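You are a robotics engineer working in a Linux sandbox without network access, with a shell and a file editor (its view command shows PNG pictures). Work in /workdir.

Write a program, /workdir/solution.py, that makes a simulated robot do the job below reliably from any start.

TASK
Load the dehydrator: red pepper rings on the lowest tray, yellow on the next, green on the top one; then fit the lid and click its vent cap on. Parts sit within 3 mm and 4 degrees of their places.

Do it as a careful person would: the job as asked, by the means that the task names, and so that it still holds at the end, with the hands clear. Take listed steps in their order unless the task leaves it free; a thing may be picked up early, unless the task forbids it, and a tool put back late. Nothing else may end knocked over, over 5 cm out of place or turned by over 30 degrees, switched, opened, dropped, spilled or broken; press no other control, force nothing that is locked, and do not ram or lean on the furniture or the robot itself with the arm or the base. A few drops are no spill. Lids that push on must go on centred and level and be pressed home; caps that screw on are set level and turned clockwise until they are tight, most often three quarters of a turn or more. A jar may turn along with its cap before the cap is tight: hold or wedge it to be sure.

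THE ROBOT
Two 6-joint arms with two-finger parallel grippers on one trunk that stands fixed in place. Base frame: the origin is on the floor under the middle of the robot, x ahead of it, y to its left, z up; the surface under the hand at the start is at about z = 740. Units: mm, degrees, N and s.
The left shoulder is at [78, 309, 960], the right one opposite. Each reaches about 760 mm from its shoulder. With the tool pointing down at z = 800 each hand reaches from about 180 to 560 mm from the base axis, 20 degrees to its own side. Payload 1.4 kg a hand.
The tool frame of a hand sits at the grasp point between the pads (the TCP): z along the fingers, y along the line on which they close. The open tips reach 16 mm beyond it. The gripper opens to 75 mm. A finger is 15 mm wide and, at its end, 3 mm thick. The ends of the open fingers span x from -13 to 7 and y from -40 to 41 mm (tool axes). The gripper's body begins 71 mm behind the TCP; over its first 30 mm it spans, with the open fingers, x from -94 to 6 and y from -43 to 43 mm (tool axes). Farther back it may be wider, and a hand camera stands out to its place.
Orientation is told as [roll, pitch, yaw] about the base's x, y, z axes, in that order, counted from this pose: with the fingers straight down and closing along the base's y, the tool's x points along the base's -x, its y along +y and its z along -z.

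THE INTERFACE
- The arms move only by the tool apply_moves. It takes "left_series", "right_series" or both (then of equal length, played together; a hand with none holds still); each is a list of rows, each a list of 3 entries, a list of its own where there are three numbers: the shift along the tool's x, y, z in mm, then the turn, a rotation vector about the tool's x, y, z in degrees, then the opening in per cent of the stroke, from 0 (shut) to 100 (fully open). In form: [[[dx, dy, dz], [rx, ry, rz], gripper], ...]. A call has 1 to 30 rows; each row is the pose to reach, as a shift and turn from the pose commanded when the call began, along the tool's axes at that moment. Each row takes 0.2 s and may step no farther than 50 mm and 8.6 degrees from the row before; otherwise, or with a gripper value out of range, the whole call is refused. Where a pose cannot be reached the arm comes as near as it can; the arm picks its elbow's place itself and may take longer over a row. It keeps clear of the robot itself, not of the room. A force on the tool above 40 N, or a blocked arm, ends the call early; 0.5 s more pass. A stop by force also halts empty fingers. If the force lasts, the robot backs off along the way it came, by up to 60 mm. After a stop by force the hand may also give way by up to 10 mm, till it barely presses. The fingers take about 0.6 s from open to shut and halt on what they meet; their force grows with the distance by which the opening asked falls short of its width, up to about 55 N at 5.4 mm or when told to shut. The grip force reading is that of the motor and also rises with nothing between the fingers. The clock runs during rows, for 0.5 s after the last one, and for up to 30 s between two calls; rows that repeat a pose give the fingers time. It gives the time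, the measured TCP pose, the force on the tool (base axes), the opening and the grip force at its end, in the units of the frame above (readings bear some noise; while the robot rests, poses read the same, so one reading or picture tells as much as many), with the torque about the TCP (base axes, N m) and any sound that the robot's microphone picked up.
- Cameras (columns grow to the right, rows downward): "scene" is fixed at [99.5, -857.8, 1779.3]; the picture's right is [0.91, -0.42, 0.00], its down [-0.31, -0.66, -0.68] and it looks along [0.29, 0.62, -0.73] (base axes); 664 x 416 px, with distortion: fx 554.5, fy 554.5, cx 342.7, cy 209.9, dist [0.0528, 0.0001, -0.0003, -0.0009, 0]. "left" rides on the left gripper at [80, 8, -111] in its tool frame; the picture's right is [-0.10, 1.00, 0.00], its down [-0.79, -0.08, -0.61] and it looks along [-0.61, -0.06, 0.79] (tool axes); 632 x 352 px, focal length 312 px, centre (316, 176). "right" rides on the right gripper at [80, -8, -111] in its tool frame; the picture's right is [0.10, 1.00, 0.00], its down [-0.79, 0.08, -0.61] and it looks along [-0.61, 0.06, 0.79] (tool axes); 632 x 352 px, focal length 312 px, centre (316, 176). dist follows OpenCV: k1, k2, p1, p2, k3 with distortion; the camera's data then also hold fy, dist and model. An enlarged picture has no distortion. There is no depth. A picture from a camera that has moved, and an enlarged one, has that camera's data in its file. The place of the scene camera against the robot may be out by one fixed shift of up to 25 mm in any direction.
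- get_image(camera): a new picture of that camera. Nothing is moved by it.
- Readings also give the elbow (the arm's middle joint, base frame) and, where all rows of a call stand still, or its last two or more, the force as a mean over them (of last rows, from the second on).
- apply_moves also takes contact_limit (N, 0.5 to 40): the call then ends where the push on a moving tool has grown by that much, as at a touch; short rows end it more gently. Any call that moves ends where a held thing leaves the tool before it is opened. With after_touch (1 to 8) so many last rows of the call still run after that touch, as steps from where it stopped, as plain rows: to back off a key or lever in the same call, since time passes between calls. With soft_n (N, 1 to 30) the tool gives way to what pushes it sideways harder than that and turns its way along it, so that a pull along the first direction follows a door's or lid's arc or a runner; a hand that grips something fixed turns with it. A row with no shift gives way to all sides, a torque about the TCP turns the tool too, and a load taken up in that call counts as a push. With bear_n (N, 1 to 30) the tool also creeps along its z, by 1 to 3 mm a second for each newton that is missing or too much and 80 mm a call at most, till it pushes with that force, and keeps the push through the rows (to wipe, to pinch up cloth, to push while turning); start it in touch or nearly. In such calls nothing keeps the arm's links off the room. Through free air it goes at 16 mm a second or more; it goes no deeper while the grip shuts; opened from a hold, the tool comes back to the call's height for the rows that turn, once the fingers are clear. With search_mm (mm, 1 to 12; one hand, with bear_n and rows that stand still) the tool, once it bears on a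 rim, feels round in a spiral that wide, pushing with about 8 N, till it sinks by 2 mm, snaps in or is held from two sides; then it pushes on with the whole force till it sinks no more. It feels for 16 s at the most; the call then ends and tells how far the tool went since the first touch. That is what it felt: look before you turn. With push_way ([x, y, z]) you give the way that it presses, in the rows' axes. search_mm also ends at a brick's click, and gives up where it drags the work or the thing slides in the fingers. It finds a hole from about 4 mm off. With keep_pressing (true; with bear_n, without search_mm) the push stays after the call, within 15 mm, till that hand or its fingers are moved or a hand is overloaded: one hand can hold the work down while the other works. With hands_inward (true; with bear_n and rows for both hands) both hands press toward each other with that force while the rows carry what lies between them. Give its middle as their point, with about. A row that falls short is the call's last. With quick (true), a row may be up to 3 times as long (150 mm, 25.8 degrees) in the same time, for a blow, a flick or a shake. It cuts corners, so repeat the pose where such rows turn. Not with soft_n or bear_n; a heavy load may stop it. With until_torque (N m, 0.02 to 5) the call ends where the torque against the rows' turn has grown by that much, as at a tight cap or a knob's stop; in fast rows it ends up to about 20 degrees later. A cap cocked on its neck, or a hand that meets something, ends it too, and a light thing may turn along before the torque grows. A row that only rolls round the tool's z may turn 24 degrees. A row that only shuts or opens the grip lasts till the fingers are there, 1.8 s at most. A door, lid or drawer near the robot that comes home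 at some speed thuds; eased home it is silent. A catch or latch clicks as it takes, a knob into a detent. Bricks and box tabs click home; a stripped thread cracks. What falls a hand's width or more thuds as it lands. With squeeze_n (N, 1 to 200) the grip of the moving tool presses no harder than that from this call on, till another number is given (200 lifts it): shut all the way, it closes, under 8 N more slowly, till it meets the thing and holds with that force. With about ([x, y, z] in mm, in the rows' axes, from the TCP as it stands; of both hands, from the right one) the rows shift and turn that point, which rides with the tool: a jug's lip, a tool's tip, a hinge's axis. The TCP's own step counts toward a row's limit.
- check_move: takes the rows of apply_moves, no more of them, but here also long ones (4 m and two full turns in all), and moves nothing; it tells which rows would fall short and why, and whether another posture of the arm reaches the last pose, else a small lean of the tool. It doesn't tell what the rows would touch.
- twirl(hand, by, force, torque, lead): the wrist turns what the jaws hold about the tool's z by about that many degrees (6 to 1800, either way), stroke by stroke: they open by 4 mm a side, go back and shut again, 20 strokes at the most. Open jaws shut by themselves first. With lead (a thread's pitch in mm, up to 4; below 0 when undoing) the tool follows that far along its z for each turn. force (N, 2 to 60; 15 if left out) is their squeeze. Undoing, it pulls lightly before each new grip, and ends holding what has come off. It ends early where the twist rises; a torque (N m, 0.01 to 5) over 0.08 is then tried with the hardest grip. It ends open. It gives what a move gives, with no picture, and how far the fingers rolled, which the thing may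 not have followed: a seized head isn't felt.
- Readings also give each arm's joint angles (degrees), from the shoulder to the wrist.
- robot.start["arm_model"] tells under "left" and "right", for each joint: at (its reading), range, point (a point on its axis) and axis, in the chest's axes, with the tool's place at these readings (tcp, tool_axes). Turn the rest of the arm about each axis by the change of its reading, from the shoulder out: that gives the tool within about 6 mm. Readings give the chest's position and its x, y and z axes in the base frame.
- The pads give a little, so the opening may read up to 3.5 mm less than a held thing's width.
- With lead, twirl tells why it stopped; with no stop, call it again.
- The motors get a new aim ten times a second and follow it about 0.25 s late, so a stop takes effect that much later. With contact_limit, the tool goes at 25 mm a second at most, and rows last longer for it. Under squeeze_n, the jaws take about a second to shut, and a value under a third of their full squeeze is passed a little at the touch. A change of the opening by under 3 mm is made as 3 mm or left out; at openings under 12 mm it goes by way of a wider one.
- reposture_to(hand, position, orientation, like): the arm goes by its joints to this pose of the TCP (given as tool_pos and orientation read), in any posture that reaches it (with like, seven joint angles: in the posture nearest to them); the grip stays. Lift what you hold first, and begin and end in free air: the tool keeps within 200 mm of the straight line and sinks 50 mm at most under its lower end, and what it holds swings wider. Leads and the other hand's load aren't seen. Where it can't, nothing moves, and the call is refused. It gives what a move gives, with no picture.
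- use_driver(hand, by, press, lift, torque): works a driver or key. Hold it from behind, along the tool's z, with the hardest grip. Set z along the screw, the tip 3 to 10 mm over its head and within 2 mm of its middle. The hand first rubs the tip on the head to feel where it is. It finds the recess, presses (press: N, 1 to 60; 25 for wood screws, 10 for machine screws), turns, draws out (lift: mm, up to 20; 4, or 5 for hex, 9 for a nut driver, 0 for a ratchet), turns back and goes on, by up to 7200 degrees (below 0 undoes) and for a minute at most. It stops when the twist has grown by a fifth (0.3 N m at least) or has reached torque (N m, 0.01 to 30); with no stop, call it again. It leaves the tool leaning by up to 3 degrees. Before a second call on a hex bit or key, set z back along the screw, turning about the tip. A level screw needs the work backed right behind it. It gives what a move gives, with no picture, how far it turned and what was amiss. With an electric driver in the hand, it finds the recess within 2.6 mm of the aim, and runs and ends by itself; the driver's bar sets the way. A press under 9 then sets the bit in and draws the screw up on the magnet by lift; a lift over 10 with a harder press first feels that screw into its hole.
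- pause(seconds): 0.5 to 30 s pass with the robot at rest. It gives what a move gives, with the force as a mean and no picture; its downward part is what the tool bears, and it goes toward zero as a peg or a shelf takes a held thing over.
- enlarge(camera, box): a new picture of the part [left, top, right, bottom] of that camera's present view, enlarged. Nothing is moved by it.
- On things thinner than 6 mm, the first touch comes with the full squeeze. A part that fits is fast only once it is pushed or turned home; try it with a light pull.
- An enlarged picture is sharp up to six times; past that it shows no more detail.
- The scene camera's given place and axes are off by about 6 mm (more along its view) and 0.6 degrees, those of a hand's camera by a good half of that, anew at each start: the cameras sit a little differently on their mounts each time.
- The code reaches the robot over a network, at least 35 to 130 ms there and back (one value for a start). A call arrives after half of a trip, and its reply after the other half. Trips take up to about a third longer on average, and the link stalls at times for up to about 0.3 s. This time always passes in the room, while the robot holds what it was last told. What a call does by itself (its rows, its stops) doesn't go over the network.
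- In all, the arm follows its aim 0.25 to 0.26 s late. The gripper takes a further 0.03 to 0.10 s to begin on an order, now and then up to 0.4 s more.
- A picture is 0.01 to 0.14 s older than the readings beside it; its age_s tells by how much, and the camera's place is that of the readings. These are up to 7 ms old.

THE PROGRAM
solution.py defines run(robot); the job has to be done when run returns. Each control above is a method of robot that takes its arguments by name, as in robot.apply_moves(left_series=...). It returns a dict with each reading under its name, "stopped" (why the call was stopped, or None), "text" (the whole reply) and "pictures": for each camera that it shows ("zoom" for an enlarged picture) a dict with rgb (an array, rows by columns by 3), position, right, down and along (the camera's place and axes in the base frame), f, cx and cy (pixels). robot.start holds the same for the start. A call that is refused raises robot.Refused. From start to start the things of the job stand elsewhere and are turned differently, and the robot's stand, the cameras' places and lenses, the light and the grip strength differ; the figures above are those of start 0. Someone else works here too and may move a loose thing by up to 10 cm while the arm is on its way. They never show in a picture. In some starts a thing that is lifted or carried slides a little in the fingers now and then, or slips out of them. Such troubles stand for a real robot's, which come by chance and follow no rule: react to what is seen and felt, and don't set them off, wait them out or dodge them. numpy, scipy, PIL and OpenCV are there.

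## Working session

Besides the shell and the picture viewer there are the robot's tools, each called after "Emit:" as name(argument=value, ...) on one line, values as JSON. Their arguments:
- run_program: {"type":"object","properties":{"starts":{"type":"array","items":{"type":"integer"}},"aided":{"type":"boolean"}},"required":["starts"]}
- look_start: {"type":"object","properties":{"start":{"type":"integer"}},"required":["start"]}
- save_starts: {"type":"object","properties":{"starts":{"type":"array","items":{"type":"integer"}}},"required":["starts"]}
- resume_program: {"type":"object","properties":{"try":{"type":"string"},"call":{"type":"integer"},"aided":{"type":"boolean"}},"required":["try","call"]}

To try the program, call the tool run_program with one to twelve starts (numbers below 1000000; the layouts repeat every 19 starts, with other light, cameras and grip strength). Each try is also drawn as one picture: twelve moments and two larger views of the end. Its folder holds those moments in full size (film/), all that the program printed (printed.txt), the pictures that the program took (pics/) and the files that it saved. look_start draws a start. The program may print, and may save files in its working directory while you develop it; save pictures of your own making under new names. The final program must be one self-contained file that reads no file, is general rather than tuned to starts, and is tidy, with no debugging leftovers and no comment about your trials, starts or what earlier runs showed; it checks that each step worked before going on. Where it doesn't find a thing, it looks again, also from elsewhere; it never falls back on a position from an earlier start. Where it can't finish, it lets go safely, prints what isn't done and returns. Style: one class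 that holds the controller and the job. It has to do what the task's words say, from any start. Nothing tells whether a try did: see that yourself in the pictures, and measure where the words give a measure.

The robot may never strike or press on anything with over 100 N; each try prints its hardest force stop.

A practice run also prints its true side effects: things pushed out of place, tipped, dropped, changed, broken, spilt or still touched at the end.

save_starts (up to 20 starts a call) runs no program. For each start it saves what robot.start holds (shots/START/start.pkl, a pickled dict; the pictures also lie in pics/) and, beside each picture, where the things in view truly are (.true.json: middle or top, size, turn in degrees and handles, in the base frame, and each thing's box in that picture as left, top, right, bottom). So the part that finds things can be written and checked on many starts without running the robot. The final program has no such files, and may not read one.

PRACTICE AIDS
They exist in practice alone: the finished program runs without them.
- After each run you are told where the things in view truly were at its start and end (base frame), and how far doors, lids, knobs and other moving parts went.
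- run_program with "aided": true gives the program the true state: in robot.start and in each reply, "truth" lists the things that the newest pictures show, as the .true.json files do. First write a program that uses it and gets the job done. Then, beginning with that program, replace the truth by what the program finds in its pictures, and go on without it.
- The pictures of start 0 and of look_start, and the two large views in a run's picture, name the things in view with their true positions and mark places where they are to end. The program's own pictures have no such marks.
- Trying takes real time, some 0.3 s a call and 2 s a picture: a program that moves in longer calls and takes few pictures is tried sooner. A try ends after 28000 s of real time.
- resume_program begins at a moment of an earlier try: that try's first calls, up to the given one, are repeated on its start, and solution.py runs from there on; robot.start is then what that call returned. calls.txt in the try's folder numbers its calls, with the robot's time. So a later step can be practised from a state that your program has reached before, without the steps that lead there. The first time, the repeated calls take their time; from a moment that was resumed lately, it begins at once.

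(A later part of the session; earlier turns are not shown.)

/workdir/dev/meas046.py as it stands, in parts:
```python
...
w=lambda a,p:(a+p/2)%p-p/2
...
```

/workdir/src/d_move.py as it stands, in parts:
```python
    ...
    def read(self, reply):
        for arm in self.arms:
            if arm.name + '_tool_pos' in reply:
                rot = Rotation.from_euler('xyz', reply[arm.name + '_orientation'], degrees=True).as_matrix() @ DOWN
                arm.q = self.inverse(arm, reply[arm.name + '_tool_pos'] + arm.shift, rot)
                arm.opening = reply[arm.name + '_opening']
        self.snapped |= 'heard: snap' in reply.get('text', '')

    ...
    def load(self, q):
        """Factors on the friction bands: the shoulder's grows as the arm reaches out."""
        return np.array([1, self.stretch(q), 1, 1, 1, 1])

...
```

```bash
cd /workdir; cat dev/ev.py; cat dev/dbg.py; cat dev/full.py; python3 dev/ev.py 045 | cut -c1-260
```

```text
# ev.py RUN [v]: last true errors against the base; with v: changes of things on the stack
import pickle,glob,sys,numpy as np
for R in sorted(glob.glob(f'/workdir/runs/{sys.argv[1]}*')):
    last={};base=None;big=[]
    for f in sorted(glob.glob(R+'/v*.pkl')):
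        d=pickle.load(open(f,'rb'))
        for t in d['truth'] or []:
            if 'base' in t['name']: base=t
        if base is None: continue
        a=np.radians(base['yaw']);M=np.array([[np.cos(a),-np.sin(a)],[np.sin(a),np.cos(a)]])
        for t in d['truth'] or []:
            c=np.array(t['centre']);p=(c-base['centre'])[:2]@M;n=t['name'].split()[0] if 'ring' in t['name'] else t['name'].split()[-1]
            if np.hypot(*p)>90 or c[2]<790 or n=='base': continue
            if 'ring' in t['name']:
                z=dict(red=807,yellow=834,green=861)[n];k=(n,*np.sign(p).astype(int).tolist());e=p-38.9*np.sign(p);y=(t['yaw']-base['yaw']+45)%90-45
                if abs(c[2]-z)>1.5 and (k not in last or last[k][3]==0): continue
            else:
                k=(n,int(round((c[2]-812)/27)) if n=='tray' else 0);e=p;y=(t['yaw']-base['yaw']+5)%10-5 if n=='tray' else 0;z=812+27*k[1] if n=='tray' else dict(lid=895,cap=912)[n]
                if abs(c[2]-z)>1.5 and not (k in last and abs(c[2]-z)<14 and not d['arm'].held): continue
            s=(round(np.hypot(*e),1),y,c[2]-z,any(x.placed and np.linalg.norm(x.pos[:2]-d['stack'][0].pos[:2]-M@p)<9 and x.kind==n for x in d['things']),t['tilt'])
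            if k in last and last[k][3] and (abs(s[0]-last[k][0])>1.4 or abs(s[1]-last[k][1])>1 or s[2]!=last[k][2]): big.append(f"   {f[-8:-4]} {d['tag']} {k} {last[k][0]}mm {last[k][1]:.0f}d -> {s[0]}mm {s[1]:.0f}d z{s[2]:.0f} tilt{s[4]}")
            last[k]=s
    w=lambda n:[v for k,v in last.items() if k[0]==n]
    print(R[-11:],' '.join('%s[%d] %.1f/%.0f'%(n,len(w(n)),max(v[0] for v in w(n)),max(abs(v[1]) for v in w(n))) for n in ('tray','red','yellow','green','lid','cap') if w(n)))
    if 'v' in sys.argv: print('\n'.join(big[:int(sys.argv[3])]))


# ======== development only
import pickle, time, os
from PIL import Image
np.set_printoptions(precision=2, suppress=True, linewidth=200)
LOG = open('log.txt', 'w')
def say(*a): print(*a, file=LOG, flush=True)
def kind_of(t):
    n = t['name']; return ([k for k in COUNT if k in n.split()[-1] or (k in COLOURS and n.startswith(k))] + [''])[0]
class Spy:
    limit = 1350
    def __init__(s, r, n=0): s.r = r; s.start = r.start; s.Refused = r.Refused; s.n = n; s.pics = 0; s.last = r.start; s.truth = r.start.get('truth'); s.time = 0
    def __getattr__(s, k):
        f = getattr(s.r, k)
        def call(**kw):
            s.n += 1; out = f(**kw); s.last = out; s.time = out.get('time_s', s.time)
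            if out.get('truth'): s.truth = out['truth']
            if s.n == s.limit: raise Trouble('call limit')
            for a in ('left', 'right'):
                F = np.linalg.norm(out.get(a + '_wrist_force', 0))
                if F > 22 and k == 'apply_moves' and a + '_series' in kw: say('    force', s.n, a, np.array(out[a + '_wrist_force']), 'joints', out.get(a + '_joint angles'))
            if out.get('stopped'): say('  !! STOPPED', s.n, k, out['stopped'])
            extra = [l for l in out.get('text', '').split('\n') if l.strip() and not l.startswith(('left_', 'right_', 'chest', 'time', 'head pan'))]
            if k in ('apply_moves', 'pause') and (ALLTEXT or any(w in out.get('text', '') for w in ('as far as', 'sound', 'heard', 'click', 'thud'))): say('  !! TEXT', s.n, k, extra)
            return out
        return call
class Dbg(DehydratorJob):
    tag = ''
    def __init__(self, robot, state=None):
        if state is None: super().__init__(Spy(robot)); return
        d = pickle.loads(state); self.snapped = False; self.gauge = None; self.drift = np.zeros(3); self.table = np.array([[170, -340], [860, 870.]]); vars(self).update(d); [(vars(a).setdefault("failures", []), vars(a).setdefault("calibrated", True)) for a in self.arms]; self.robot = Spy(robot, d['ncall'])
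        if self.gauge and hasattr(self.gauge, 'axis'): self.gauge.foot = self.gauge.axis
        self.outlines = {kind: self.outline(kind) for kind in COUNT}
    def checkpoint(self, name):
        pickle.dump({**{k: v for k, v in vars(self).items() if k not in ('robot', 'outlines')}, 'ncall': self.robot.n}, open('ck_%s.pkl' % name, 'wb'))
        say('CHECKPOINT', name, 'call', self.robot.n, 'time', self.robot.time)
    def view_of(self, arm, picture):
        v = super().view_of(arm, picture); r = self.robot; r.pics += 1; v.id = r.pics
        pickle.dump(dict(pic={k: x for k, x in picture.items() if k != 'rgb'}, png=cv2.imencode('.png', picture['rgb'])[1],
                         arm=Record(**{k: x for k, x in vars(arm).items() if k not in ('sights',)}), nsights=int(arm.calibrated),
                         things=self.things, stack=self.stack, board=self.board,
                         truth=r.last.get('truth'), tag=self.tag, call=r.n), open('v%03d.pkl' % r.pics, 'wb'))
        return v
    def true(self, kind, near):
        c = [t for t in (self.robot.truth or []) if kind_of(t) == kind]
        if not c: return None
        t = min(c, key=lambda t: np.linalg.norm(np.array(t['centre']) + HEIGHT[kind] / 2 * UP - near))
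        return Record(pos=np.array(t['centre']) + HEIGHT[kind] / 2 * UP, yaw=t['yaw'], tilt=t['tilt'])
    def show(self, t):
        return '%s %s yaw %.1f lean %.1f' % (t.kind, t.pos.round(1), self.heading(self.level(t.rot)[:, 0]) / DEG, self.lean(t.rot) / DEG)
    def locate(self, view, thing, reach, *a, **k):
        f = super().locate(view, thing, reach, *a, **k); self.last_fit = f; return f
    def refit(self, view, thing, *a, **k):
        p0 = thing.pos; ok = super().refit(view, thing, *a, **k); f = self.last_fit; t = self.true(thing.kind, thing.pos)
        say('   refit v%d' % view.id, self.show(thing), 'd', (f.pos - p0).round(1), 'm %.2f s %.2f' % (f.match, f.shown), '' if ok else 'FAIL', t and ('| true %s %s %s' % (t.pos, t.yaw, t.tilt)) or '')
        return ok
    def settle(self, arm, pos, rot, *a, **k):
        n = self.robot.n; m = super().settle(arm, pos, rot, *a, **k)
        say('   settle', m, 'moves', (self.pose(arm)[0] - pos).round(1), (self.vector(self.pose(arm)[1] @ rot.T) / DEG).round(1)); return m
    def set_grip(self, arm, opening, **k):
        super().set_grip(arm, opening, **k); say('   grip', self.robot.n, opening, '->', arm.opening, self.robot.last.get(arm.name + '_grip_force'))
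    def follow(self, arm, path, *a, **kw):
        q0 = self.angles(arm); ok = super().follow(arm, path, *a, **kw)
        prev = path[-2] if len(path) > 1 else q0
        if VERBOSE or not ok: say('    mv', self.robot.n, arm.name[0], 'dq', ((path[-1] - prev) / DEG).round(1), 'err', (self.angles(arm) - path[-1]) / DEG, 'xyz', (self.pose(arm)[0] - self.forward(arm, path[-1])[0]).round(1), '' if ok else 'FAIL')
        return ok
def _trace(name):
    f = getattr(DehydratorJob, name)
    def g(self, *a, **k):
        say('>' + name, self.robot.n, *[self.show(x) if hasattr(x, 'kind') else getattr(x, 'name', x if isinstance(x, str) else 'cost %.1f tilt %.0f' % (x.cost, np.arccos(-x.rot[2, 2]) / DEG) if hasattr(x, 'cost') else '') for x in a])
        self.tag = name; r = f(self, *a, **k)
        if name in ('take', 'inspect', 'seat', 'guide', 'click_on', 'rehearse', 'relay', 'set_down', 'in_place') and not r: say('<' + name, 'FAILED')
        if name in ('add_part', 'add_rings', 'clear_base'): self.checkpoint('%d_%s' % (len(self.stack), name))
        if name == 'survey': self.checkpoint('survey'); say('table', self.table.ravel(), 'card', self.card_foot, 'board', self.board.round().ravel()); [say('  thing', self.show(t)) for t in self.things]
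        if name == 'measure_drift': t = self.true(self.stack[-1].kind, self.stack[-1].pos); b = self.true('base', self.base.pos); say('<drift', self.stack[-1].kind, self.drift[:2], t and b and (t.pos - b.pos)[:2])
        if name == 'check_rings': say('<check_rings empty', len(r))
        return r
    setattr(Dbg, name, g)
for _n in 'nudge measure_drift in_place take inspect seat guide click_on relay drag set_down set_aside check_rings check_part rehearse survey add_part add_rings clear_base'.split(): _trace(_n)
VERBOSE = False
ALLTEXT = False
STATE = None
def run(robot):
    x = Dbg(robot); x.work(); say('END', x.robot.n, x.robot.time, time.process_time())
45_start124 tray[3] 1.0/1 red[4] 2.7/1 yellow[4] 2.2/2 green[4] 0.9/1
45_start125 tray[3] 1.0/1 red[4] 1.4/2 yellow[4] 0.9/1 green[4] 2.2/1
45_start126 tray[3] 2.2/1 red[4] 2.2/2 yellow[4] 1.3/1 green[4] 2.3/1
45_start127 tray[3] 1.0/1 red[4] 1.6/1 yellow[4] 1.3/0 green[4] 0.9/2
45_start128 tray[3] 1.4/0 red[4] 1.6/2 yellow[4] 2.4/1 green[4] 2.1/1
45_start129 tray[3] 2.0/1 red[4] 2.2/2 yellow[4] 2.1/1 green[4] 1.4/1
45_start130 tray[3] 1.0/1 red[4] 1.0/1 yellow[4] 1.3/1 green[4] 2.3/1
45_start131 tray[3] 1.4/2 red[4] 2.1/2 yellow[4] 2.2/1 green[4] 1.9/1
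45_start132 tray[3] 1.0/1 red[4] 1.9/2 yellow[4] 1.9/1 green[4] 2.4/2
45_start133 tray[3] 1.0/1 red[4] 1.4/1 yellow[4] 2.1/2 green[4] 1.4/1
```

```bash
cd /workdir; wc runs/045_start124/printed.txt; sed -n 1,110p runs/045_start124/printed.txt | cut -c1-200
```

```text
0 0 0 runs/045_start124/printed.txt
```

```bash
cd /workdir; ls runs/045_start124 | grep -v "^v" ; grep -n -A75 ">add_rings" runs/045_start124/log.txt | head -130 | cut -c1-190; grep -h "<drift" runs/045_*/log.txt | head -90 | column -c 200
```

```text
calls.txt
ck_1_clear_base.pkl
ck_2_add_part.pkl
ck_2_add_rings.pkl
ck_2_clear_base.pkl
ck_3_add_part.pkl
ck_3_add_rings.pkl
ck_3_clear_base.pkl
ck_4_add_part.pkl
ck_4_add_rings.pkl
ck_4_clear_base.pkl
ck_5_add_part.pkl
ck_5_clear_base.pkl
ck_6_add_part.pkl
ck_survey.pkl
film
film.png
log.txt
pics
printed.txt
solution.py
57:>add_rings 128 red
58->check_rings 128 red
59-   refit v54 tray [459.6 212.  829.1] yaw -43.2 lean 0.1 d [-0.5 -0.5 -0. ] m 0.92 s 0.85  | true [442. 213. 829.] -43.0 0
60-<check_rings empty 4
61->inspect 130 left red [300.9 -61.  765.2] yaw 21.9 lean 2.1
62->take 132 left red [308.7 -65.6 766.8] yaw 22.9 lean 1.5 cost 3.3 tilt 5
63-   refit v56 red [306.1 -68.4 767.9] yaw 22.8 lean 0.7 d [-2.6 -2.8  1.2] m 0.88 s 1.00  | true [289. -64. 766.] 23.0 0
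64-   refit v57 red [306.8 -68.2 767.5] yaw 22.2 lean 0.7 d [ 0.7  0.1 -0.4] m 0.78 s 1.00  | true [289. -64. 766.] 23.0 0
65-   settle 1 moves [-0.6  0.8 -0.6] [-0.  -0.1 -0.4]
66-   grip 139 0 -> 50.2 3.6
67-   refit v58 red [305.5 -67.6 804.5] yaw 22.2 lean 0.3 d [-0.6 -0.4 -0.2] m 0.76 s 0.76  | true [288. -64. 803.] 23.0 0
68-   refit v59 red [416.2 243.9 856.3] yaw 97.2 lean 0.9 d [-0.9  0.1  1. ] m 0.61 s 0.75  | true [396. 243. 856.] 97.0 1
69->guide 143 left red [415.9 245.1 815. ] yaw 97.5 lean 0.0 
70-   refit v60 tray [462.5 214.6 828.5] yaw -42.4 lean 0.1 d [ 2.9  2.6 -0.6] m 0.94 s 0.54  | true [442. 213. 829.] -43.0 0
71-   refit v61 red [416.1 243.9 856.5] yaw 97.3 lean 0.7 d [-0.1  0.   0.2] m 0.52 s 0.74  | true [396. 243. 856.] 97.0 1
72-   refit v61 red [416.1 243.9 856.4] yaw 97.2 lean 0.7 d [-1.2 -0.1  1.5] m 0.50 s 0.74  | true [396. 243. 856.] 97.0 1
73-   refit v62 tray [462.2 211.9 828.5] yaw -42.9 lean 0.1 d [-0.3 -2.7  0. ] m 0.86 s 0.56  | true [442. 213. 829.] -43.0 0
74-   refit v63 red [420.2 247.6 825.9] yaw 97.9 lean 0.7 d [ 0.7  0.1 -0.9] m 0.42 s 0.74  | true [400. 249. 826.] 98.0 1
75-   refit v63 red [420.2 247.6 825.8] yaw 97.8 lean 0.7 d [-0.4 -0.   0.4] m 0.42 s 0.75  | true [400. 249. 826.] 98.0 1
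76-   refit v64 tray [462.8 213.8 828.5] yaw -42.8 lean 0.1 d [ 0.6  1.9 -0. ] m 0.85 s 0.52  | true [442. 213. 829.] -43.0 0
77-   refit v65 red [418.1 244.9 815.7] yaw 96.9 lean 0.4 d [-0.1 -0.1  0.2] m 0.56 s 0.75  | true [397. 245. 816.] 97.0 1
78-   refit v65 red [418.1 244.9 815.7] yaw 96.9 lean 0.4 d [-1.2 -0.2  1.6] m 0.57 s 0.75  | true [397. 245. 816.] 97.0 1
79-   settle 1 moves [ 0.1 -0.1 -0.7] [ 0.4 -0.3 -0.1]
80-   refit v66 tray [462.5 213.6 828. ] yaw -42.9 lean 0.1 d [-0.3 -0.3 -0.5] m 0.83 s 0.54  | true [442. 213. 829.] -43.0 0
81-   refit v67 red [419.2 246.9 816.9] yaw 97.0 lean 0.4 d [-0.1  0.   0.1] m 0.53 s 0.74  | true [399. 247. 818.] 98.0 0
82-   refit v67 red [419.1 246.9 816.9] yaw 97.1 lean 0.4 d [-1.2 -0.1  1.5] m 0.52 s 0.74  | true [399. 247. 818.] 98.0 0
83-   settle 0 moves [0.3 0.2 0. ] [ 0.3 -0.3 -0.5]
84-   grip 155 62.2 -> 62.4 0.0
85->check_rings 156 red
86-   refit v68 tray [460.7 214.5 829.2] yaw -42.9 lean 0.1 d [-1.9  0.9  1.2] m 0.93 s 0.76  | true [442. 213. 829.] -43.0 0
87-   refit v68 red [416.9 248.  818.1] yaw 99.6 lean 0.3 d [-0.4  0.2 -0.1] m 0.71 s 0.96  | true [399. 247. 815.] 98.0 0
88->in_place 158 red [416.9 248.  818.1] yaw 99.6 lean 0.3 red [416.9 247.6 815.1] yaw -172.5 lean 0.0
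89-   refit v69 tray [459.5 212.4 829.1] yaw -43.0 lean 0.1 d [-1.2 -2.1 -0.1] m 0.93 s 0.66  | true [442. 213. 829.] -43.0 0
90-   refit v70 red [416.9 246.2 815. ] yaw 97.7 lean 0.0 d [1.2 0.3 0. ] m 0.59 s 1.00  | true [399. 247. 815.] 98.0 0
91-<check_rings empty 3
92->inspect 162 left red [302.6  26.2 763.3] yaw -37.5 lean 1.1
93->take 164 left red [308.6  19.4 764.6] yaw -36.3 lean 1.4 cost 3.6 tilt 0
94-   refit v72 red [307.5  18.2 766.3] yaw -37.5 lean 0.7 d [-1.1 -1.2  1.7] m 0.82 s 1.00  | true [289.  22. 766.] 53.0 0
95-   refit v73 red [307.9  19.2 766.4] yaw -37.8 lean 0.8 d [0.4 1.  0.1] m 0.74 s 1.00  | true [289.  22. 766.] 53.0 0
96-   settle 0 moves [ 0.8  0.2 -0.5] [0.  0.1 0.1]
97-   grip 170 0 -> 49.6 9.0
98-   refit v74 red [310.   17.  807.7] yaw -36.6 lean 1.0 d [ 0.5 -0.8 -1. ] m 0.66 s 0.75  | true [292.  21. 809.] 53.0 0
99-   refit v75 red [424.7 168.9 856.4] yaw 6.5 lean 1.4 d [-1.2 -0.   2.2] m 0.64 s 0.74  | true [406. 169. 855.] 97.0 0
100->guide 174 left red [425.9 168.4 815. ] yaw 7.5 lean 0.0 
101-   refit v76 tray [461.  213.3 828.9] yaw -43.1 lean 0.1 d [ 1.6  0.9 -0.2] m 0.91 s 0.40  | true [442. 213. 829.] -43.0 0
102-   refit v77 red [425.  169.  855.7] yaw 6.4 lean 1.1 d [ 0.3  0.  -0.7] m 0.50 s 0.77  | true [406. 169. 855.] 97.0 0
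103-   refit v77 red [425.  169.  855.7] yaw 6.4 lean 1.0 d [-0.7 -0.1  0.9] m 0.48 s 0.76  | true [406. 169. 855.] 97.0 0
104-   refit v78 tray [461.9 212.4 828.7] yaw -43.5 lean 0.2 d [ 0.8 -0.9 -0.2] m 0.85 s 0.38  | true [442. 213. 829.] -43.0 0
105-   refit v79 red [429.1 168.9 826.6] yaw 8.0 lean 0.5 d [ 0.3 -0.  -0.4] m 0.45 s 0.77  | true [409. 170. 827.] 98.0 1
106-   refit v79 red [429.2 168.9 826.5] yaw 8.1 lean 0.6 d [-0.6 -0.1  1. ] m 0.45 s 0.77  | true [409. 170. 827.] 98.0 1
107-   refit v80 tray [461.6 212.3 828.6] yaw -43.3 lean 0.1 d [-0.2 -0.  -0. ] m 0.86 s 0.35  | true [442. 213. 829.] -43.0 0
108-   refit v81 red [428.5 169.2 817.6] yaw 7.0 lean 0.1 d [ 0.1 -0.1 -0.3] m 0.50 s 0.77  | true [409. 171. 818.] 98.0 0
109-   refit v81 red [428.4 169.3 817.7] yaw 7.2 lean 0.1 d [-0.9 -0.2  1.2] m 0.49 s 0.78  | true [409. 171. 818.] 98.0 0
110-   settle 1 moves [ 0.3  0.  -0. ] [-0.3  0.1 -0.1]
111-   refit v82 tray [461.7 212.5 828.4] yaw -43.4 lean 0.1 d [ 0.   0.2 -0.2] m 0.84 s 0.35  | true [442. 213. 829.] -43.0 0
112-   refit v83 red [428.3 168.4 817.6] yaw 7.4 lean 0.3 d [-0.   0.1  0.1] m 0.43 s 0.78  | true [408. 169. 818.] 98.0 1
113-   refit v83 red [428.3 168.4 817.6] yaw 7.4 lean 0.3 d [-1.  -0.1  1.6] m 0.44 s 0.77  | true [408. 169. 818.] 98.0 1
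114-   settle 0 moves [ 0.2 -0.1  0.3] [-0.2  0.2 -0.1]
115-   grip 186 61.6 -> 61.4 0.2
116->check_rings 187 red
117-   refit v84 tray [459.4 212.7 828.6] yaw -43.3 lean 0.1 d [-2.2  0.2  0.2] m 0.91 s 0.63  | true [441. 213. 829.] -43.0 0
118-   refit v84 red [416.7 246.5 814.5] yaw 98.3 lean 0.3 d [-0.1 -0.1 -0. ] m 0.78 s 0.96  | true [399. 247. 815.] 98.0 0
119-   refit v84 red [425.2 169.8 817.8] yaw 7.4 lean 0.4 d [-0.8  1.2 -0.1] m 0.71 s 1.00  | true [408. 169. 815.] 98.0 0
120->in_place 189 red [425.2 169.8 817.8] yaw 7.4 lean 0.4 red [425.9 168.7 814.5] yaw -172.5 lean 0.0
121-   refit v85 tray [460.2 213.2 829.3] yaw -43.5 lean 0.1 d [0.8 0.5 0.6] m 0.90 s 0.53  | true [441. 213. 829.] -43.0 0
122-   refit v86 red [426.9 169.1 815.2] yaw 8.0 lean 0.0 d [ 0.9 -1.2  0. ] m 0.56 s 1.00  | true [408. 169. 815.] 98.0 0
123-<check_rings empty 2
124->relay 193 red [ 412.8 -337.2  755.7] yaw -3.2 lean 1.4
125->inspect 193 right red [ 412.8 -337.2  755.7] yaw -3.2 lean 1.4
126->take 196 right red [ 414.  -337.5  753.1] yaw -1.6 lean 0.7 cost 1.7 tilt 0
127-   refit v88 red [ 414.  -337.8  753.8] yaw -1.8 lean 1.0 d [ 0.1 -0.3  0.7] m 0.78 s 1.00  | true [ 410. -335.  756.] -91.0 0
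128-   refit v89 red [ 413.7 -337.7  753.6] yaw -1.4 lean 1.1 d [-0.3  0.1 -0.1] m 0.79 s 1.00  | true [ 410. -335.  756.] -91.0 0
129-   settle 0 moves [-1.2  0.7 -0.8] [-0.   0.  -0.1]
130-   grip 202 0 -> 49.3 9.5
131-   refit v90 red [ 414.4 -336.4  792.2] yaw -1.7 lean 1.0 d [ 0.5  1.2 -0.7] m 0.69 s 0.75  | true [ 410. -336.  795.] -91.0 0
132->set_down 204 right red [320. -45. 766.] yaw -53.0 lean 0.0
--
258:>add_rings 358 yellow
259->check_rings 358 yellow
260-   refit v152 tray [459.5 212.5 855.8] yaw -63.4 lean 0.2 d [-0.4 -0.9  0.2] m 0.93 s 0.87  | true [441. 213. 856.] -53.0 0
261-<check_rings empty 4
262->inspect 360 left yellow [395.9  19.7 766.2] yaw -7.9 lean 0.6
263->take 362 left yellow [394.9  19.5 766.2] yaw -7.9 lean 0.5 cost 2.7 tilt 5
264-   refit v154 yellow [393.6  19.3 767.7] yaw -8.2 lean 0.7 d [-1.3 -0.2  1.5] m 0.85 s 1.00  | true [376.  21. 766.] 82.0 0
265-   refit v155 yellow [394.3  19.6 768. ] yaw -7.8 lean 0.6 d [0.7 0.3 0.4] m 0.83 s 1.00  | true [376.  21. 766.] 82.0 0
266-   settle 0 moves [ 0.5  0.1 -0.5] [0.  0.2 0.2]
267-   grip 368 0 -> 51.8 6.4
268-   refit v156 yellow [394.7  19.2 806.6] yaw -7.7 lean 1.0 d [ 0.4 -0.4 -0.8] m 0.72 s 0.80  | true [377.  21. 806.] 82.0 0
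269-   refit v157 yellow [414.3 245.4 881.1] yaw 8.4 lean 1.5 d [-0.7  0.3  1.6] m 0.68 s 0.78  | true [396. 245. 879.] 98.0 1
270->guide 372 left yellow [416.1 245.9 841.7] yaw 7.5 lean 0.0 
271-   refit v158 tray [459.2 212.9 856.1] yaw -63.6 lean 0.1 d [-0.3  0.4  0.2] m 0.87 s 0.50  | true [441. 213. 856.] -53.0 0
272-   refit v159 yellow [414.5 245.3 880.6] yaw 8.4 lean 0.8 d [ 0.2 -0.1 -0.5] m 0.59 s 0.80  | true [397. 245. 879.] 98.0 1
273-   refit v160 tray [459.7 212.4 855.7] yaw -63.2 lean 0.1 d [ 0.5 -0.5 -0.4] m 0.90 s 0.47  | true [441. 213. 856.] -53.0 0
274-   refit v161 yellow [415.6 246.1 853.1] yaw 7.7 lean 0.6 d [ 0.3 -0.1 -0.8] m 0.62 s 0.81  | true [397. 246. 853.] 96.0 2
275-   refit v162 tray [460.1 212.3 855.6] yaw -63.2 lean 0.2 d [ 0.4 -0.1 -0. ] m 0.87 s 0.46  | true [441. 213. 856.] -53.0 0
276-   refit v163 yellow [416.4 245.6 844.6] yaw 7.3 lean 0.2 d [-0. -0. -0.] m 0.59 s 0.81  | true [398. 246. 844.] 96.0 2
277-   settle 0 moves [-0.3 -0.1  0. ] [-0.2 -0.1 -0.2]
278-   grip 381 63.8 -> 63.7 0.1
279->check_rings 382 yellow
280-   refit v164 tray [459.4 213.  855.5] yaw -63.2 lean 0.2 d [-0.7  0.6 -0.1] m 0.94 s 0.76  | true [441. 213. 856.] -53.0 0
281-   refit v164 yellow [415.2 245.5 844.4] yaw 5.9 lean 0.3 d [-0.5 -0.8 -0.1] m 0.65 s 0.94  | true [398. 245. 842.] 96.0 0
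282->in_place 384 yellow [415.2 245.5 844.4] yaw 5.9 lean 0.3 yellow [416.  246.4 841.4] yaw -172.5 lean 0.0
283-   refit v165 tray [459.1 212.4 856.3] yaw -63.4 lean 0.2 d [-0.4 -0.6  0.8] m 0.91 s 0.67  | true [441. 213. 856.] -53.0 0
284-   refit v166 yellow [415.9 245.3 842.2] yaw 6.1 lean 0.0 d [1.1 0.4 0. ] m 0.59 s 1.00  | true [398. 245. 842.] 96.0 0
285-<check_rings empty 3
286->inspect 388 left yellow [ 415.7 -153.7  765.8] yaw -28.0 lean 1.0
287->take 390 left yellow [ 415.3 -152.7  769.7] yaw -28.5 lean 1.1 cost 5.9 tilt 25
288-   refit v168 yellow [ 411.3 -154.4  769.4] yaw -29.1 lean 0.4 d [-4.  -1.7 -0.3] m 0.92 s 1.00  | true [ 394. -150.  766.] 151.0 0
289-   refit v169 yellow [ 413.4 -154.   769.1] yaw -29.1 lean 0.5 d [ 2.   0.4 -0.3] m 0.88 s 1.00  | true [ 394. -150.  766.] 151.0 0
290-   settle 1 moves [ 0.1  0.6 -0.2] [ 0.3 -0.3 -0. ]
291-   grip 397 0 -> 53.8 7.4
292-   refit v170 yellow [ 413.2 -153.2  803.9] yaw -28.3 lean 0.5 d [ 0.6 -0.3 -0.8] m 0.84 s 0.83  | true [ 395. -149.  802.] 151.0 0
293-   refit v171 yellow [501.2 180.1 881.4] yaw 7.9 lean 0.6 d [-0.9  0.4  0.6] m 0.80 s 0.82  | true [481. 180. 881.] -173.0 1
294->guide 401 left yellow [502.9 178.8 842.2] yaw 7.5 lean 0.0 
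295-   refit v172 tray [461.9 213.  856.2] yaw -63.5 lean 0.1 d [ 2.8  0.6 -0. ] m 0.89 s 0.39  | true [441. 213. 856.] -53.0 0
296-   refit v173 yellow [502.  179.7 880.9] yaw 7.5 lean 0.3 d [ 0.8 -0.5 -0.5] m 0.66 s 0.76  | true [481. 180. 881.] -173.0 1
297-   refit v174 tray [461.6 210.9 856.3] yaw -63.4 lean 0.1 d [-0.3 -2.1  0.1] m 0.85 s 0.41  | true [441. 213. 856.] -53.0 0
298-   refit v175 yellow [505.2 179.5 854.5] yaw 7.1 lean 0.1 d [-0.1  0.   0.1] m 0.70 s 0.76  | true [484. 182. 854.] -173.0 0
299-   refit v176 tray [461.8 211.4 856.2] yaw -63.5 lean 0.2 d [ 0.3  0.5 -0.1] m 0.86 s 0.40  | true [441. 213. 856.] -53.0 0
300-   refit v177 yellow [505.1 178.2 845. ] yaw 7.5 lean 0.0 d [ 0.1 -0.1 -0.1] m 0.67 s 0.75  | true [484. 180. 845.] -173.0 0
301-   settle 0 moves [-0.6  0.4 -0.1] [-0.  0.  0.]
302-   grip 410 65.8 -> 65.6 0.0
303->check_rings 411 yellow
304-   refit v178 tray [459.5 212.3 855.3] yaw -63.5 lean 0.1 d [-2.4  0.9 -0.8] m 0.93 s 0.66  | true [441. 213. 856.] -53.0 0
305-   refit v178 yellow [416.5 245.1 841.2] yaw 5.7 lean 0.2 d [ 0.2 -0.1  0. ] m 0.79 s 0.91  | true [398. 245. 842.] 96.0 0
306-   refit v178 yellow [499.9 180.3 844.1] yaw 7.0 lean 0.2 d [-2.8  1.2 -0. ] m 0.78 s 1.00  | true [484. 180. 842.] -173.0 0
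307->in_place 413 yellow [499.9 180.3 844.1] yaw 7.0 lean 0.2 yellow [503.3 178.7 841.2] yaw -172.5 lean 0.0
308-   refit v179 tray [460.1 213.1 856.2] yaw -63.4 lean 0.2 d [0.6 0.8 0.8] m 0.92 s 0.36  | true [441. 213. 856.] -53.0 0
309-   refit v180 yellow [502.6 180.2 842.1] yaw 7.9 lean 0.0 d [ 2.1 -0.9  0. ] m 0.59 s 1.00  | true [484. 180. 842.] -173.0 0
310-<check_rings empty 2bash: column: command not found
```

```bash
cd /workdir; cat > dev/acc.py <<'E'
# acc.py RUN: the program's own ring measurements against the truth
import re,glob,sys,numpy as np
np.set_printoptions(precision=2,suppress=True,linewidth=200)
num=lambda s:np.array([float(x) for x in s.split()])
rows=[];dr=[]
for R in sorted(glob.glob(f'/workdir/runs/{sys.argv[1]}*')):
    L=open(R+'/log.txt').read().split('\n');drift=np.zeros(2);tdrift=np.zeros(2);nn=0;nre=0
    for i,l in enumerate(L):
        m=re.match(r'<drift (\w+) \[(.*?)\] \[(.*?)\]',l)
        if m: drift,tdrift=num(m[2]),num(m[3]);dr.append((R[-3:],m[1],drift,tdrift))
        if l.startswith('>nudge'): nn+=1
        if l.startswith('>in_place'):
            yawp=float(re.findall(r'yaw (\S+)',l)[1]);k=i+1;fits=[]
            while L[k].startswith('   '):
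                m=re.match(r'\s+refit v\d+ (\w+) \[(.*?)\] yaw (\S+).*true \[(.*?)\] (\S+)',L[k]);k+=1
                if m: fits.append((m[1],num(m[2]),float(m[3]),num(m[4]),float(m[5])))
            if len(fits)<2 or fits[-1][0]=='tray': continue
            t,r=fits[-2],fits[-1];a=np.radians(yawp+45+90*np.arange(4));S=55*np.c_[np.cos(a),np.sin(a)]
            rel=(r[1]-t[1])[:2];s=S[np.linalg.norm(S-rel,axis=1).argmin()]
            rows.append((R[-3:],r[0],rel-s,(r[3]-t[3])[:2]-s,drift,tdrift,L[k].startswith('<in_place FAILED'),(r[2]-yawp+45)%90-45,s))
    print(R[-3:],'nudges',nn,'failed in_place',sum(r[6] for r in rows if r[0]==R[-3:]),'of',sum(r[0]==R[-3:] for r in rows))
m=np.array([r[2] for r in rows]);t=np.array([r[3] for r in rows]);d=np.array([r[4] for r in rows]);td=np.array([r[5] for r in rows]);s=np.array([r[8] for r in rows])/55
print('n',len(m),'measured ring-tray: mean',m.mean(0),'sd',m.std(0),'| true-measured mean',(t-m).mean(0),'sd',(t-m).std(0),'(rounding alone 0.41)')
print('radial true-measured',((t-m)*s).sum(1).mean(),'radial measured',(m*s).sum(1).mean())
for name,v in (('to tray',m),('to aim',m+d/2),('to base',m+d)): print(name,'pct 50 75 90 95 100',np.percentile(np.linalg.norm(v,axis=1),[50,75,90,95,100]))
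print('turn pct',np.percentile([abs(r[7]) for r in rows],[50,75,90,95,100]))
D=np.array([x[2] for x in dr if x[1]=='tray']);T=np.array([x[3] for x in dr if x[1]=='tray'])
print('drift n',len(D),'true-measured mean',(T-D).mean(0),'sd',(T-D).std(0),'measured pct',np.percentile(np.linalg.norm(D,axis=1),[50,75,90,100]))
if 'v' in sys.argv:
    for s_ in sorted({x[0] for x in dr}): print(s_,' '.join('%s%s%s'%(x[1][0],x[2].round(1),x[3].astype(int)) for x in dr if x[0]==s_))
E
python3 dev/acc.py 045 v
```

```text
124 nudges 2 failed in_place 0 of 21
125 nudges 0 failed in_place 0 of 21
126 nudges 3 failed in_place 2 of 26
127 nudges 2 failed in_place 1 of 22
128 nudges 1 failed in_place 0 of 21
129 nudges 3 failed in_place 0 of 21
130 nudges 2 failed in_place 0 of 21
131 nudges 3 failed in_place 0 of 21
132 nudges 2 failed in_place 0 of 21
133 nudges 4 failed in_place 1 of 22
n 217 measured ring-tray: mean [-0.01 -0.23] sd [0.65 0.51] | true-measured mean [-0.12  0.01] sd [0.56 0.54] (rounding alone 0.41)
radial true-measured -0.12010024946498622 radial measured -0.14606988284659375
to tray pct 50 75 90 95 100 [0.76 1.02 1.23 1.45 2.11]
to aim pct 50 75 90 95 100 [0.64 0.93 1.22 1.35 1.97]
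to base pct 50 75 90 95 100 [0.69 1.06 1.41 1.61 2.34]
turn pct [0.7 1.1 1.6 1.8 6.5]
drift n 76 true-measured mean [ 0.17 -0.02] sd [0.49 0.5 ] measured pct [0.76 1.33 1.57 2.22]
124 b[0. 0.][0 0] t[0.2 0.7][1 1] t[0.3 1.1][0 1] t[-1.1  0.7][-1  1] t[-0.4  0.2][0 1] t[-0.2  0.7][0 1] t[-0.5  1.6][0 1] t[-0.2 -0.4][0 0] t[-0.2 -0.3][0 0]
125 b[0. 0.][0 0] t[0.1 0.7][0 1] t[0.5 0.8][0 1] t[0.5 0.1][1 0] t[0.6 0.6][1 0] t[0.3 0.1][ 0 -1] t[ 0.5 -0.6][ 0 -1]
126 b[0. 0.][0 0] t[0.1 1.6][0 1] t[0.4 0.5][0 1] t[-0.1  0.1][0 1] t[0.7 0.2][1 1] t[1.2 0.9][1 1] t[2.  0.6][2 1] t[0.5 0.6][0 0] t[0.7 0.1][0 0]
127 b[0. 0.][0 0] t[0.7 1. ][1 1] t[0.9 0.8][1 1] t[1.3 0.6][1 0] t[0.2 0.1][0 0] t[ 0.2 -0.2][0 0] t[0.1 1.2][0 1] t[-0.2  1. ][0 1]
128 b[0. 0.][0 0] t[ 0.8 -0. ][ 1 -1] t[1.1 0. ][ 1 -1] t[ 1.2 -0.3][ 1 -1] t[ 1.3 -0.5][ 1 -1] t[ 1.3 -0.6][ 2 -1] t[ 0.3 -0.2][ 1 -1] t[0.8 0. ][ 1 -1]
129 b[0. 0.][0 0] t[0.7 1.1][1 1] t[-0.1  0.5][0 0] t[0.  1.4][0 2] t[1.2 1.8][1 2] t[0.6 0.3][1 1] t[ 0.8 -0. ][1 1] t[1.1 1.2][1 2] t[0.1 0.6][0 0] t[-0.1 -0.2][0 0]
130 b[0. 0.][0 0] t[0.5 0.6][1 1] t[0.3 0.7][1 1] t[0.2 0.2][1 0] t[ 0.4 -0.2][1 0] t[-1.   0.3][0 0] t[-0.7  1.4][0 1]
131 b[0. 0.][0 0] t[0.2 1.4][0 1] t[0.2 0.1][0 0] t[0.5 0.3][0 0] t[-0.1 -0.6][ 0 -1] t[-0.  -1.4][ 0 -1] t[-1.4 -1.7][-1 -2] t[0.3 0.4][0 0] t[-0.1  0. ][0 0]
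132 b[0. 0.][0 0] t[0.2 1.3][0 1] t[0.3 0.5][0 0] t[ 0. -0.][0 0] t[1.1 0. ][1 0] t[ 1.2 -0.4][1 0] t[1.7 0.7][2 1] t[0.5 0.5][0 1] t[0.4 0. ][0 1]
133 b[0. 0.][0 0] t[-1.6  0.2][-1  0] t[-0.6 -0.9][1 0] t[ 0.1 -0.2][1 0] t[-1.3 -0. ][-1  0] t[-1.1  1. ][0 1] t[-0.1 -0. ][1 0] t[-0.1 -0.3][1 0] t[ 1.  -0.4][ 2 -1] t[ 0.8 -1. ][ 2 -1]
```

```bash
cd /workdir; cat >> dev/meas046.py <<'E'
print('pattern fit: shift of each layer, turn of pattern, residual')
for s,(b,T,R) in D.items():
    P=np.array([55*np.array([np.cos(a),np.sin(a)]) for a in np.radians(b[2]+45+90*np.arange(4))])
    r=np.array(R,float)[:,:2]-b[:2];p=P[[np.linalg.norm(P-x,axis=1).argmin() for x in r]];e=r-p
    tang=(p[:,0]*e[:,1]-p[:,1]*e[:,0])/55
    print(s,'shift',e.reshape(3,4,2).mean(1).round(1).tolist(),'turn %.2f deg'%np.degrees(tang.mean()/55),'radial %.2f'%((p*e).sum(1).mean()/55),'ring yaw mean %.1f'%np.mean([w(x[2]-b[2],90) for x in R]))
E
python3 dev/meas046.py | tail -11
cat > dev/acc2.py <<'E'
# acc2.py RUN: last guided pose against the measurement after letting go
import re,glob,sys,numpy as np
np.set_printoptions(precision=2,suppress=True,linewidth=200)
num=lambda s:np.array([float(x) for x in s.split()])
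rows=[]
fit=lambda l:re.match(r'\s+refit v\d+ (\w+) \[(.*?)\] yaw (\S+)',l)
for R in sorted(glob.glob(f'/workdir/runs/{sys.argv[1]}*')):
    L=open(R+'/log.txt').read().split('\n');g=None;here=[]
    for i,l in enumerate(L):
        if l.startswith(('>guide','>in_place')):
            k=i+1;tray=ring=None;st=[]
            while L[k].startswith('   '):
                m=fit(L[k])
                if m and m[1]=='tray': tray=num(m[2])
                elif m: ring=num(m[2])
                m=re.match(r'\s+settle (\d) moves \[(.*?)\]',L[k])
                if m: st.append((int(m[1]),num(m[2])))
                k+=1
            if tray is None or ring is None or 'cap' in l: continue
            if l.startswith('>guide'): g=((ring-tray),st)
            elif g is not None and np.linalg.norm((g[0]-(ring-tray))[:2])<8:
                rows.append(np.r_[(ring-tray-g[0])[:2],g[1][-1][1][:2],g[1][-1][0],len(g[1]),g[0][:2]]);here.append(rows[-1][:2]);g=None
    print(R[-3:],len(here),'release shift mean',np.mean(here,0),'sd',np.std(here,0))
r=np.array(rows);ok=r[:,4]==0
print('n',len(r),'settled',ok.sum(),'rounds',np.bincount(r[:,5].astype(int)))
print('release shift mean',r[ok,:2].mean(0),'sd',r[ok,:2].std(0),'| guide miss mean',r[ok,2:4].mean(0),'sd',r[ok,2:4].std(0))
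print('corr',[np.corrcoef(r[ok,k],r[ok,2+k])[0,1].round(2) for k in (0,1)])
for sx in (-1,1):
  for sy in (-1,1):
    m=ok&(np.sign(r[:,6])==sx)&(np.sign(r[:,7])==sy);print(sx,sy,m.sum(),r[m,:2].mean(0),r[m,:2].std(0))
E
python3 dev/acc2.py 045
```

```text
pattern fit: shift of each layer, turn of pattern, residual
134 shift [[0.2, 0.0], [0.8, -0.8], [0.0, -0.5]] turn 0.23 deg radial -0.19 ring yaw mean 0.0
135 shift [[-0.0, -0.7], [0.5, -0.2], [0.2, -0.2]] turn 0.10 deg radial -0.47 ring yaw mean 0.0
136 shift [[0.2, 0.2], [0.2, -0.3], [0.2, -1.0]] turn 0.18 deg radial -0.49 ring yaw mean 0.2
137 shift [[-0.8, -0.8], [-0.2, -1.0], [1.2, 0.2]] turn 0.50 deg radial -0.21 ring yaw mean 0.4
138 shift [[0.8, -0.2], [1.0, 0.8], [2.0, 0.5]] turn 0.48 deg radial 0.03 ring yaw mean 0.5
139 shift [[-0.2, 0.5], [-1.2, 1.3], [0.2, 1.5]] turn 0.24 deg radial -0.42 ring yaw mean -0.2
140 shift [[0.5, -0.5], [1.0, 0.3], [0.2, 0.3]] turn -0.20 deg radial -0.25 ring yaw mean -0.4
141 shift [[-1.5, 0.5], [-0.8, 0.8], [-1.2, 0.3]] turn -0.60 deg radial -0.30 ring yaw mean -0.7
142 shift [[1.0, -1.7], [0.8, -0.5], [-0.2, -0.5]] turn -0.07 deg radial -0.25 ring yaw mean 0.0
143 shift [[0.5, 0.2], [-0.2, 0.2], [0.8, 1.0]] turn -0.18 deg radial -0.40 ring yaw mean -0.4
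124 12 release shift mean [-0.04 -0.1 ] sd [0.48 0.6 ]
125 12 release shift mean [-0.08 -0.14] sd [0.3 0.3]
126 14 release shift mean [0.07 0.08] sd [0.64 0.33]
127 13 release shift mean [ 0.4  -0.12] sd [0.22 0.28]
128 12 release shift mean [ 0.14 -0.04] sd [0.25 0.39]
129 12 release shift mean [0.03 0.12] sd [0.43 0.34]
130 12 release shift mean [ 0.22 -0.09] sd [0.69 0.26]
131 12 release shift mean [ 0.03 -0.16] sd [0.28 0.45]
132 12 release shift mean [ 0.32 -0.15] sd [0.27 0.27]
133 13 release shift mean [ 0.22 -0.32] sd [0.4 0.9]
n 124 settled 119 rounds [ 0 36 69 19]
release shift mean [ 0.13 -0.06] sd [0.41 0.35] | guide miss mean [-0.01 -0.04] sd [0.4  0.36]
corr [np.float64(0.11), np.float64(-0.21)]
-1 -1 28 [0.17 0.2 ] [0.3  0.33]
-1 1 31 [ 0.34 -0.12] [0.31 0.28]
1 -1 31 [ 0.04 -0.13] [0.48 0.38]
1 1 29 [-0.04 -0.16] [0.42 0.27]
```

```bash
cd /workdir; cat > dev/acc3.py <<'E'
# acc3.py RUN: true shift of each layer (tray and its rings) when its rings were done and at the end
import pickle,glob,sys,numpy as np
np.set_printoptions(precision=1,suppress=True,linewidth=200)
ch=[]
for R in sorted(glob.glob(f'/workdir/runs/{sys.argv[1]}*')):
    hist={c:[] for c in ('red','yellow','green')};base=None
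    for f in sorted(glob.glob(R+'/v*.pkl')):
        d=pickle.load(open(f,'rb'));T=d['truth'] or []
        for t in T:
            if 'base' in t['name']: base=t
        if base is None: continue
        for c,z in zip(hist,(807,834,861)):
            p=[np.array(t['centre'][:2])-base['centre'][:2] for t in T if t['name'].startswith(c) and abs(t['centre'][2]-z)<1 and np.hypot(*(np.array(t['centre'][:2])-base['centre'][:2]))<70]
            if len(p)==4:
                m=np.mean(p,0)
                if not hist[c] or abs(m-hist[c][-1][0]).max()>0.4: hist[c].append((m,d['tag'],len(d['stack'])))
    print(R[-3:])
    for c,h in hist.items(): print('  ',c,' > '.join('%s%s%d'%(m,t[:7],n) for m,t,n in h))
E
python3 dev/acc3.py 045
```

```text
124
   red [0.5 1.2]guide2
   yellow [0.  0.5]check_r3 > [-0.8  0.5]seat3
   green [0.2 0.2]check_r4
125
   red [0.8 0.5]check_r2
   yellow [0.2 0. ]check_r3 > [-0.2 -0.2]seat3
   green [ 0.  -0.5]check_r4
126
   red [-1.   1.2]check_r2 > [-0.2  1. ]check_r2 > [-0.8  1. ]seat2
   yellow [0.5 0.5]check_r3
   green [ 0.5 -0.2]check_r4 > [0.  1.5]seat4 > [-0.5  1.5]measure5
127
   red [0.2 0. ]check_r2
   yellow [ 0.2 -0.5]check_r3
   green [-0.2 -0.2]check_r4
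128
   red [ 0.5 -0.8]check_r2
   yellow [ 1.2 -0.8]check_r3
   green [ 0.8 -0.8]check_r4 > [ 0.2 -0.8]seat4
129
   red [0.5 1.5]check_r2
   yellow [0.8 1. ]check_r3
   green [ 0.  -0.2]check_r4
130
   red [0.8 0.2]check_r2 > [ 0.2 -0.2]seat2
   yellow [ 0.2 -0.5]check_r3 > [0.2 0. ]seat3
   green [0.8 1. ]check_r4
131
   red [-0.8 -0.5]check_r2
   yellow [-0.2 -1.5]check_r3
   green [-0.2 -1. ]check_r4
132
   red [-0.8  0.2]check_r2
   yellow [ 0.5 -0.2]check_r3
   green [0.  0.8]check_r4
133
   red [1.  0.8]check_r2
   yellow [1. 0.]check_r3
   green [ 1.2 -0.8]check_r4 > [1.2 0.5]seat4 > [0.8 0.5]measure5
```

```bash
cd /workdir; rm -rf dev/src_046; cp -r src dev/src_046; grep -n "MOST_SHIFT\|MOST_TURN\|MOST_DRIFT\|self.offset\|in_place\|check_rings\|centre_top" src/*.py dev/dbg.py dev/mock.py | cut -c1-170; cat dev/rep.py
```

```text
src/a_head.py:69:MOST_SHIFT, MOST_TURN, MOST_DRIFT, PLAY = 3.0, 4 * DEG, 1.3, 1.6
src/h_stack.py:138:        return max(self.gap(ring.pos, place.pos) / MOST_SHIFT, abs(turn) / MOST_TURN)
src/h_stack.py:140:    def in_place(self, ring, place):
src/h_stack.py:149:        return seen and self.offset(ring, place) < (0.8 if ring.placed else 0.6)
src/h_stack.py:151:    def check_rings(self, colour):
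src/h_stack.py:165:            if not ring.placed or self.offset(ring, place) > 1.2 or len(rings) == COUNT[colour]:
src/h_stack.py:166:                ring.placed = ring.kind == colour and self.offset(ring, place) < 2.5 and self.in_place(ring, place)
src/j_job.py:78:    def centre_top(self, most):
src/j_job.py:93:                self.centre_top(MOST_DRIFT)
src/j_job.py:108:            empty = self.check_rings(colour)
src/j_job.py:120:        if self.centre_top(1.5 * MOST_DRIFT):
dev/dbg.py:73:        if name in ('take', 'inspect', 'seat', 'guide', 'click_on', 'rehearse', 'relay', 'set_down', 'in_place') and not r: say('<' + name, 'FAILED')
dev/dbg.py:77:        if name == 'check_rings': say('<check_rings empty', len(r))
dev/dbg.py:80:for _n in 'nudge measure_drift in_place take inspect seat guide click_on relay drag set_down set_aside check_rings check_part rehearse survey add_part add_r
dev/mock.py:42:    def centre_top(s,m): return False
dev/mock.py:43:    def check_rings(s,c): return [p for p in s.ring_places(c) if not any(t.placed and t.kind==c and s.gap(t.pos,p.pos)<9 for t in s.things)]
def rep(f,*ps):
    f='/workdir/src/'+f.replace('.py','')+'.py';s=open(f).read()
    for a,b in zip(ps[::2],ps[1::2]):
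        assert a in s,(f,a);s=s.replace(a,b)
    open(f,'w').write(s)
def meth(f,name,new):
    import re
    f='/workdir/src/'+f.replace('.py','')+'.py';s=open(f).read()
    m=re.search(r'(    @staticmethod\n)?    def %s\(.*?\n\n(?=    (def |@|# --)|\Z)'%name,s,re.S);assert m,name
    open(f,'w').write(s[:m.start()]+(new.strip('\n')+'\n\n' if new else '')+s[m.end():])
```

```bash
cd /workdir; for d in runs/045_*; do echo -n "${d: -3}: "; grep -h "^<drift \(lid\|cap\)\|^>nudge" $d/log.txt | awk '/drift/{s=1} s' | sed 's/<drift //; s/>nudge.*/NUDGE/; s/None//' | tr '\n' ' '; echo; done
```

```text
124: lid [-0.12 -0.98]  cap [-0.72 -0.56]  
125: lid [ 0.71 -0.8 ]  cap [ 0.73 -0.61]  
126: lid [1.7  2.31]  NUDGE lid [-0.19  0.58]  cap [-0.08  0.79]  
127: lid [1.36 0.9 ]  NUDGE lid [-0.07  0.07]  cap [-0.17  0.29]  
128: lid [ 0.03 -0.75]  cap [ 0.46 -1.12]  
129: lid [ 0.12 -0.81]  cap [-0.07 -0.88]  
130: lid [0.69 2.93]  NUDGE lid [0.84 2.28]  NUDGE lid [0.33 0.53]  cap [0.59 0.46]  
131: lid [ 0.73 -1.12]  NUDGE lid [ 0.37 -0.2 ]  cap [ 0.24 -0.07]  
132: lid [-0.05  0.7 ]  cap [-0.07  0.96]  
133: lid [2.45 1.08]  NUDGE lid [-0.43 -0.5 ]  cap [-0.05 -0.56]  
```

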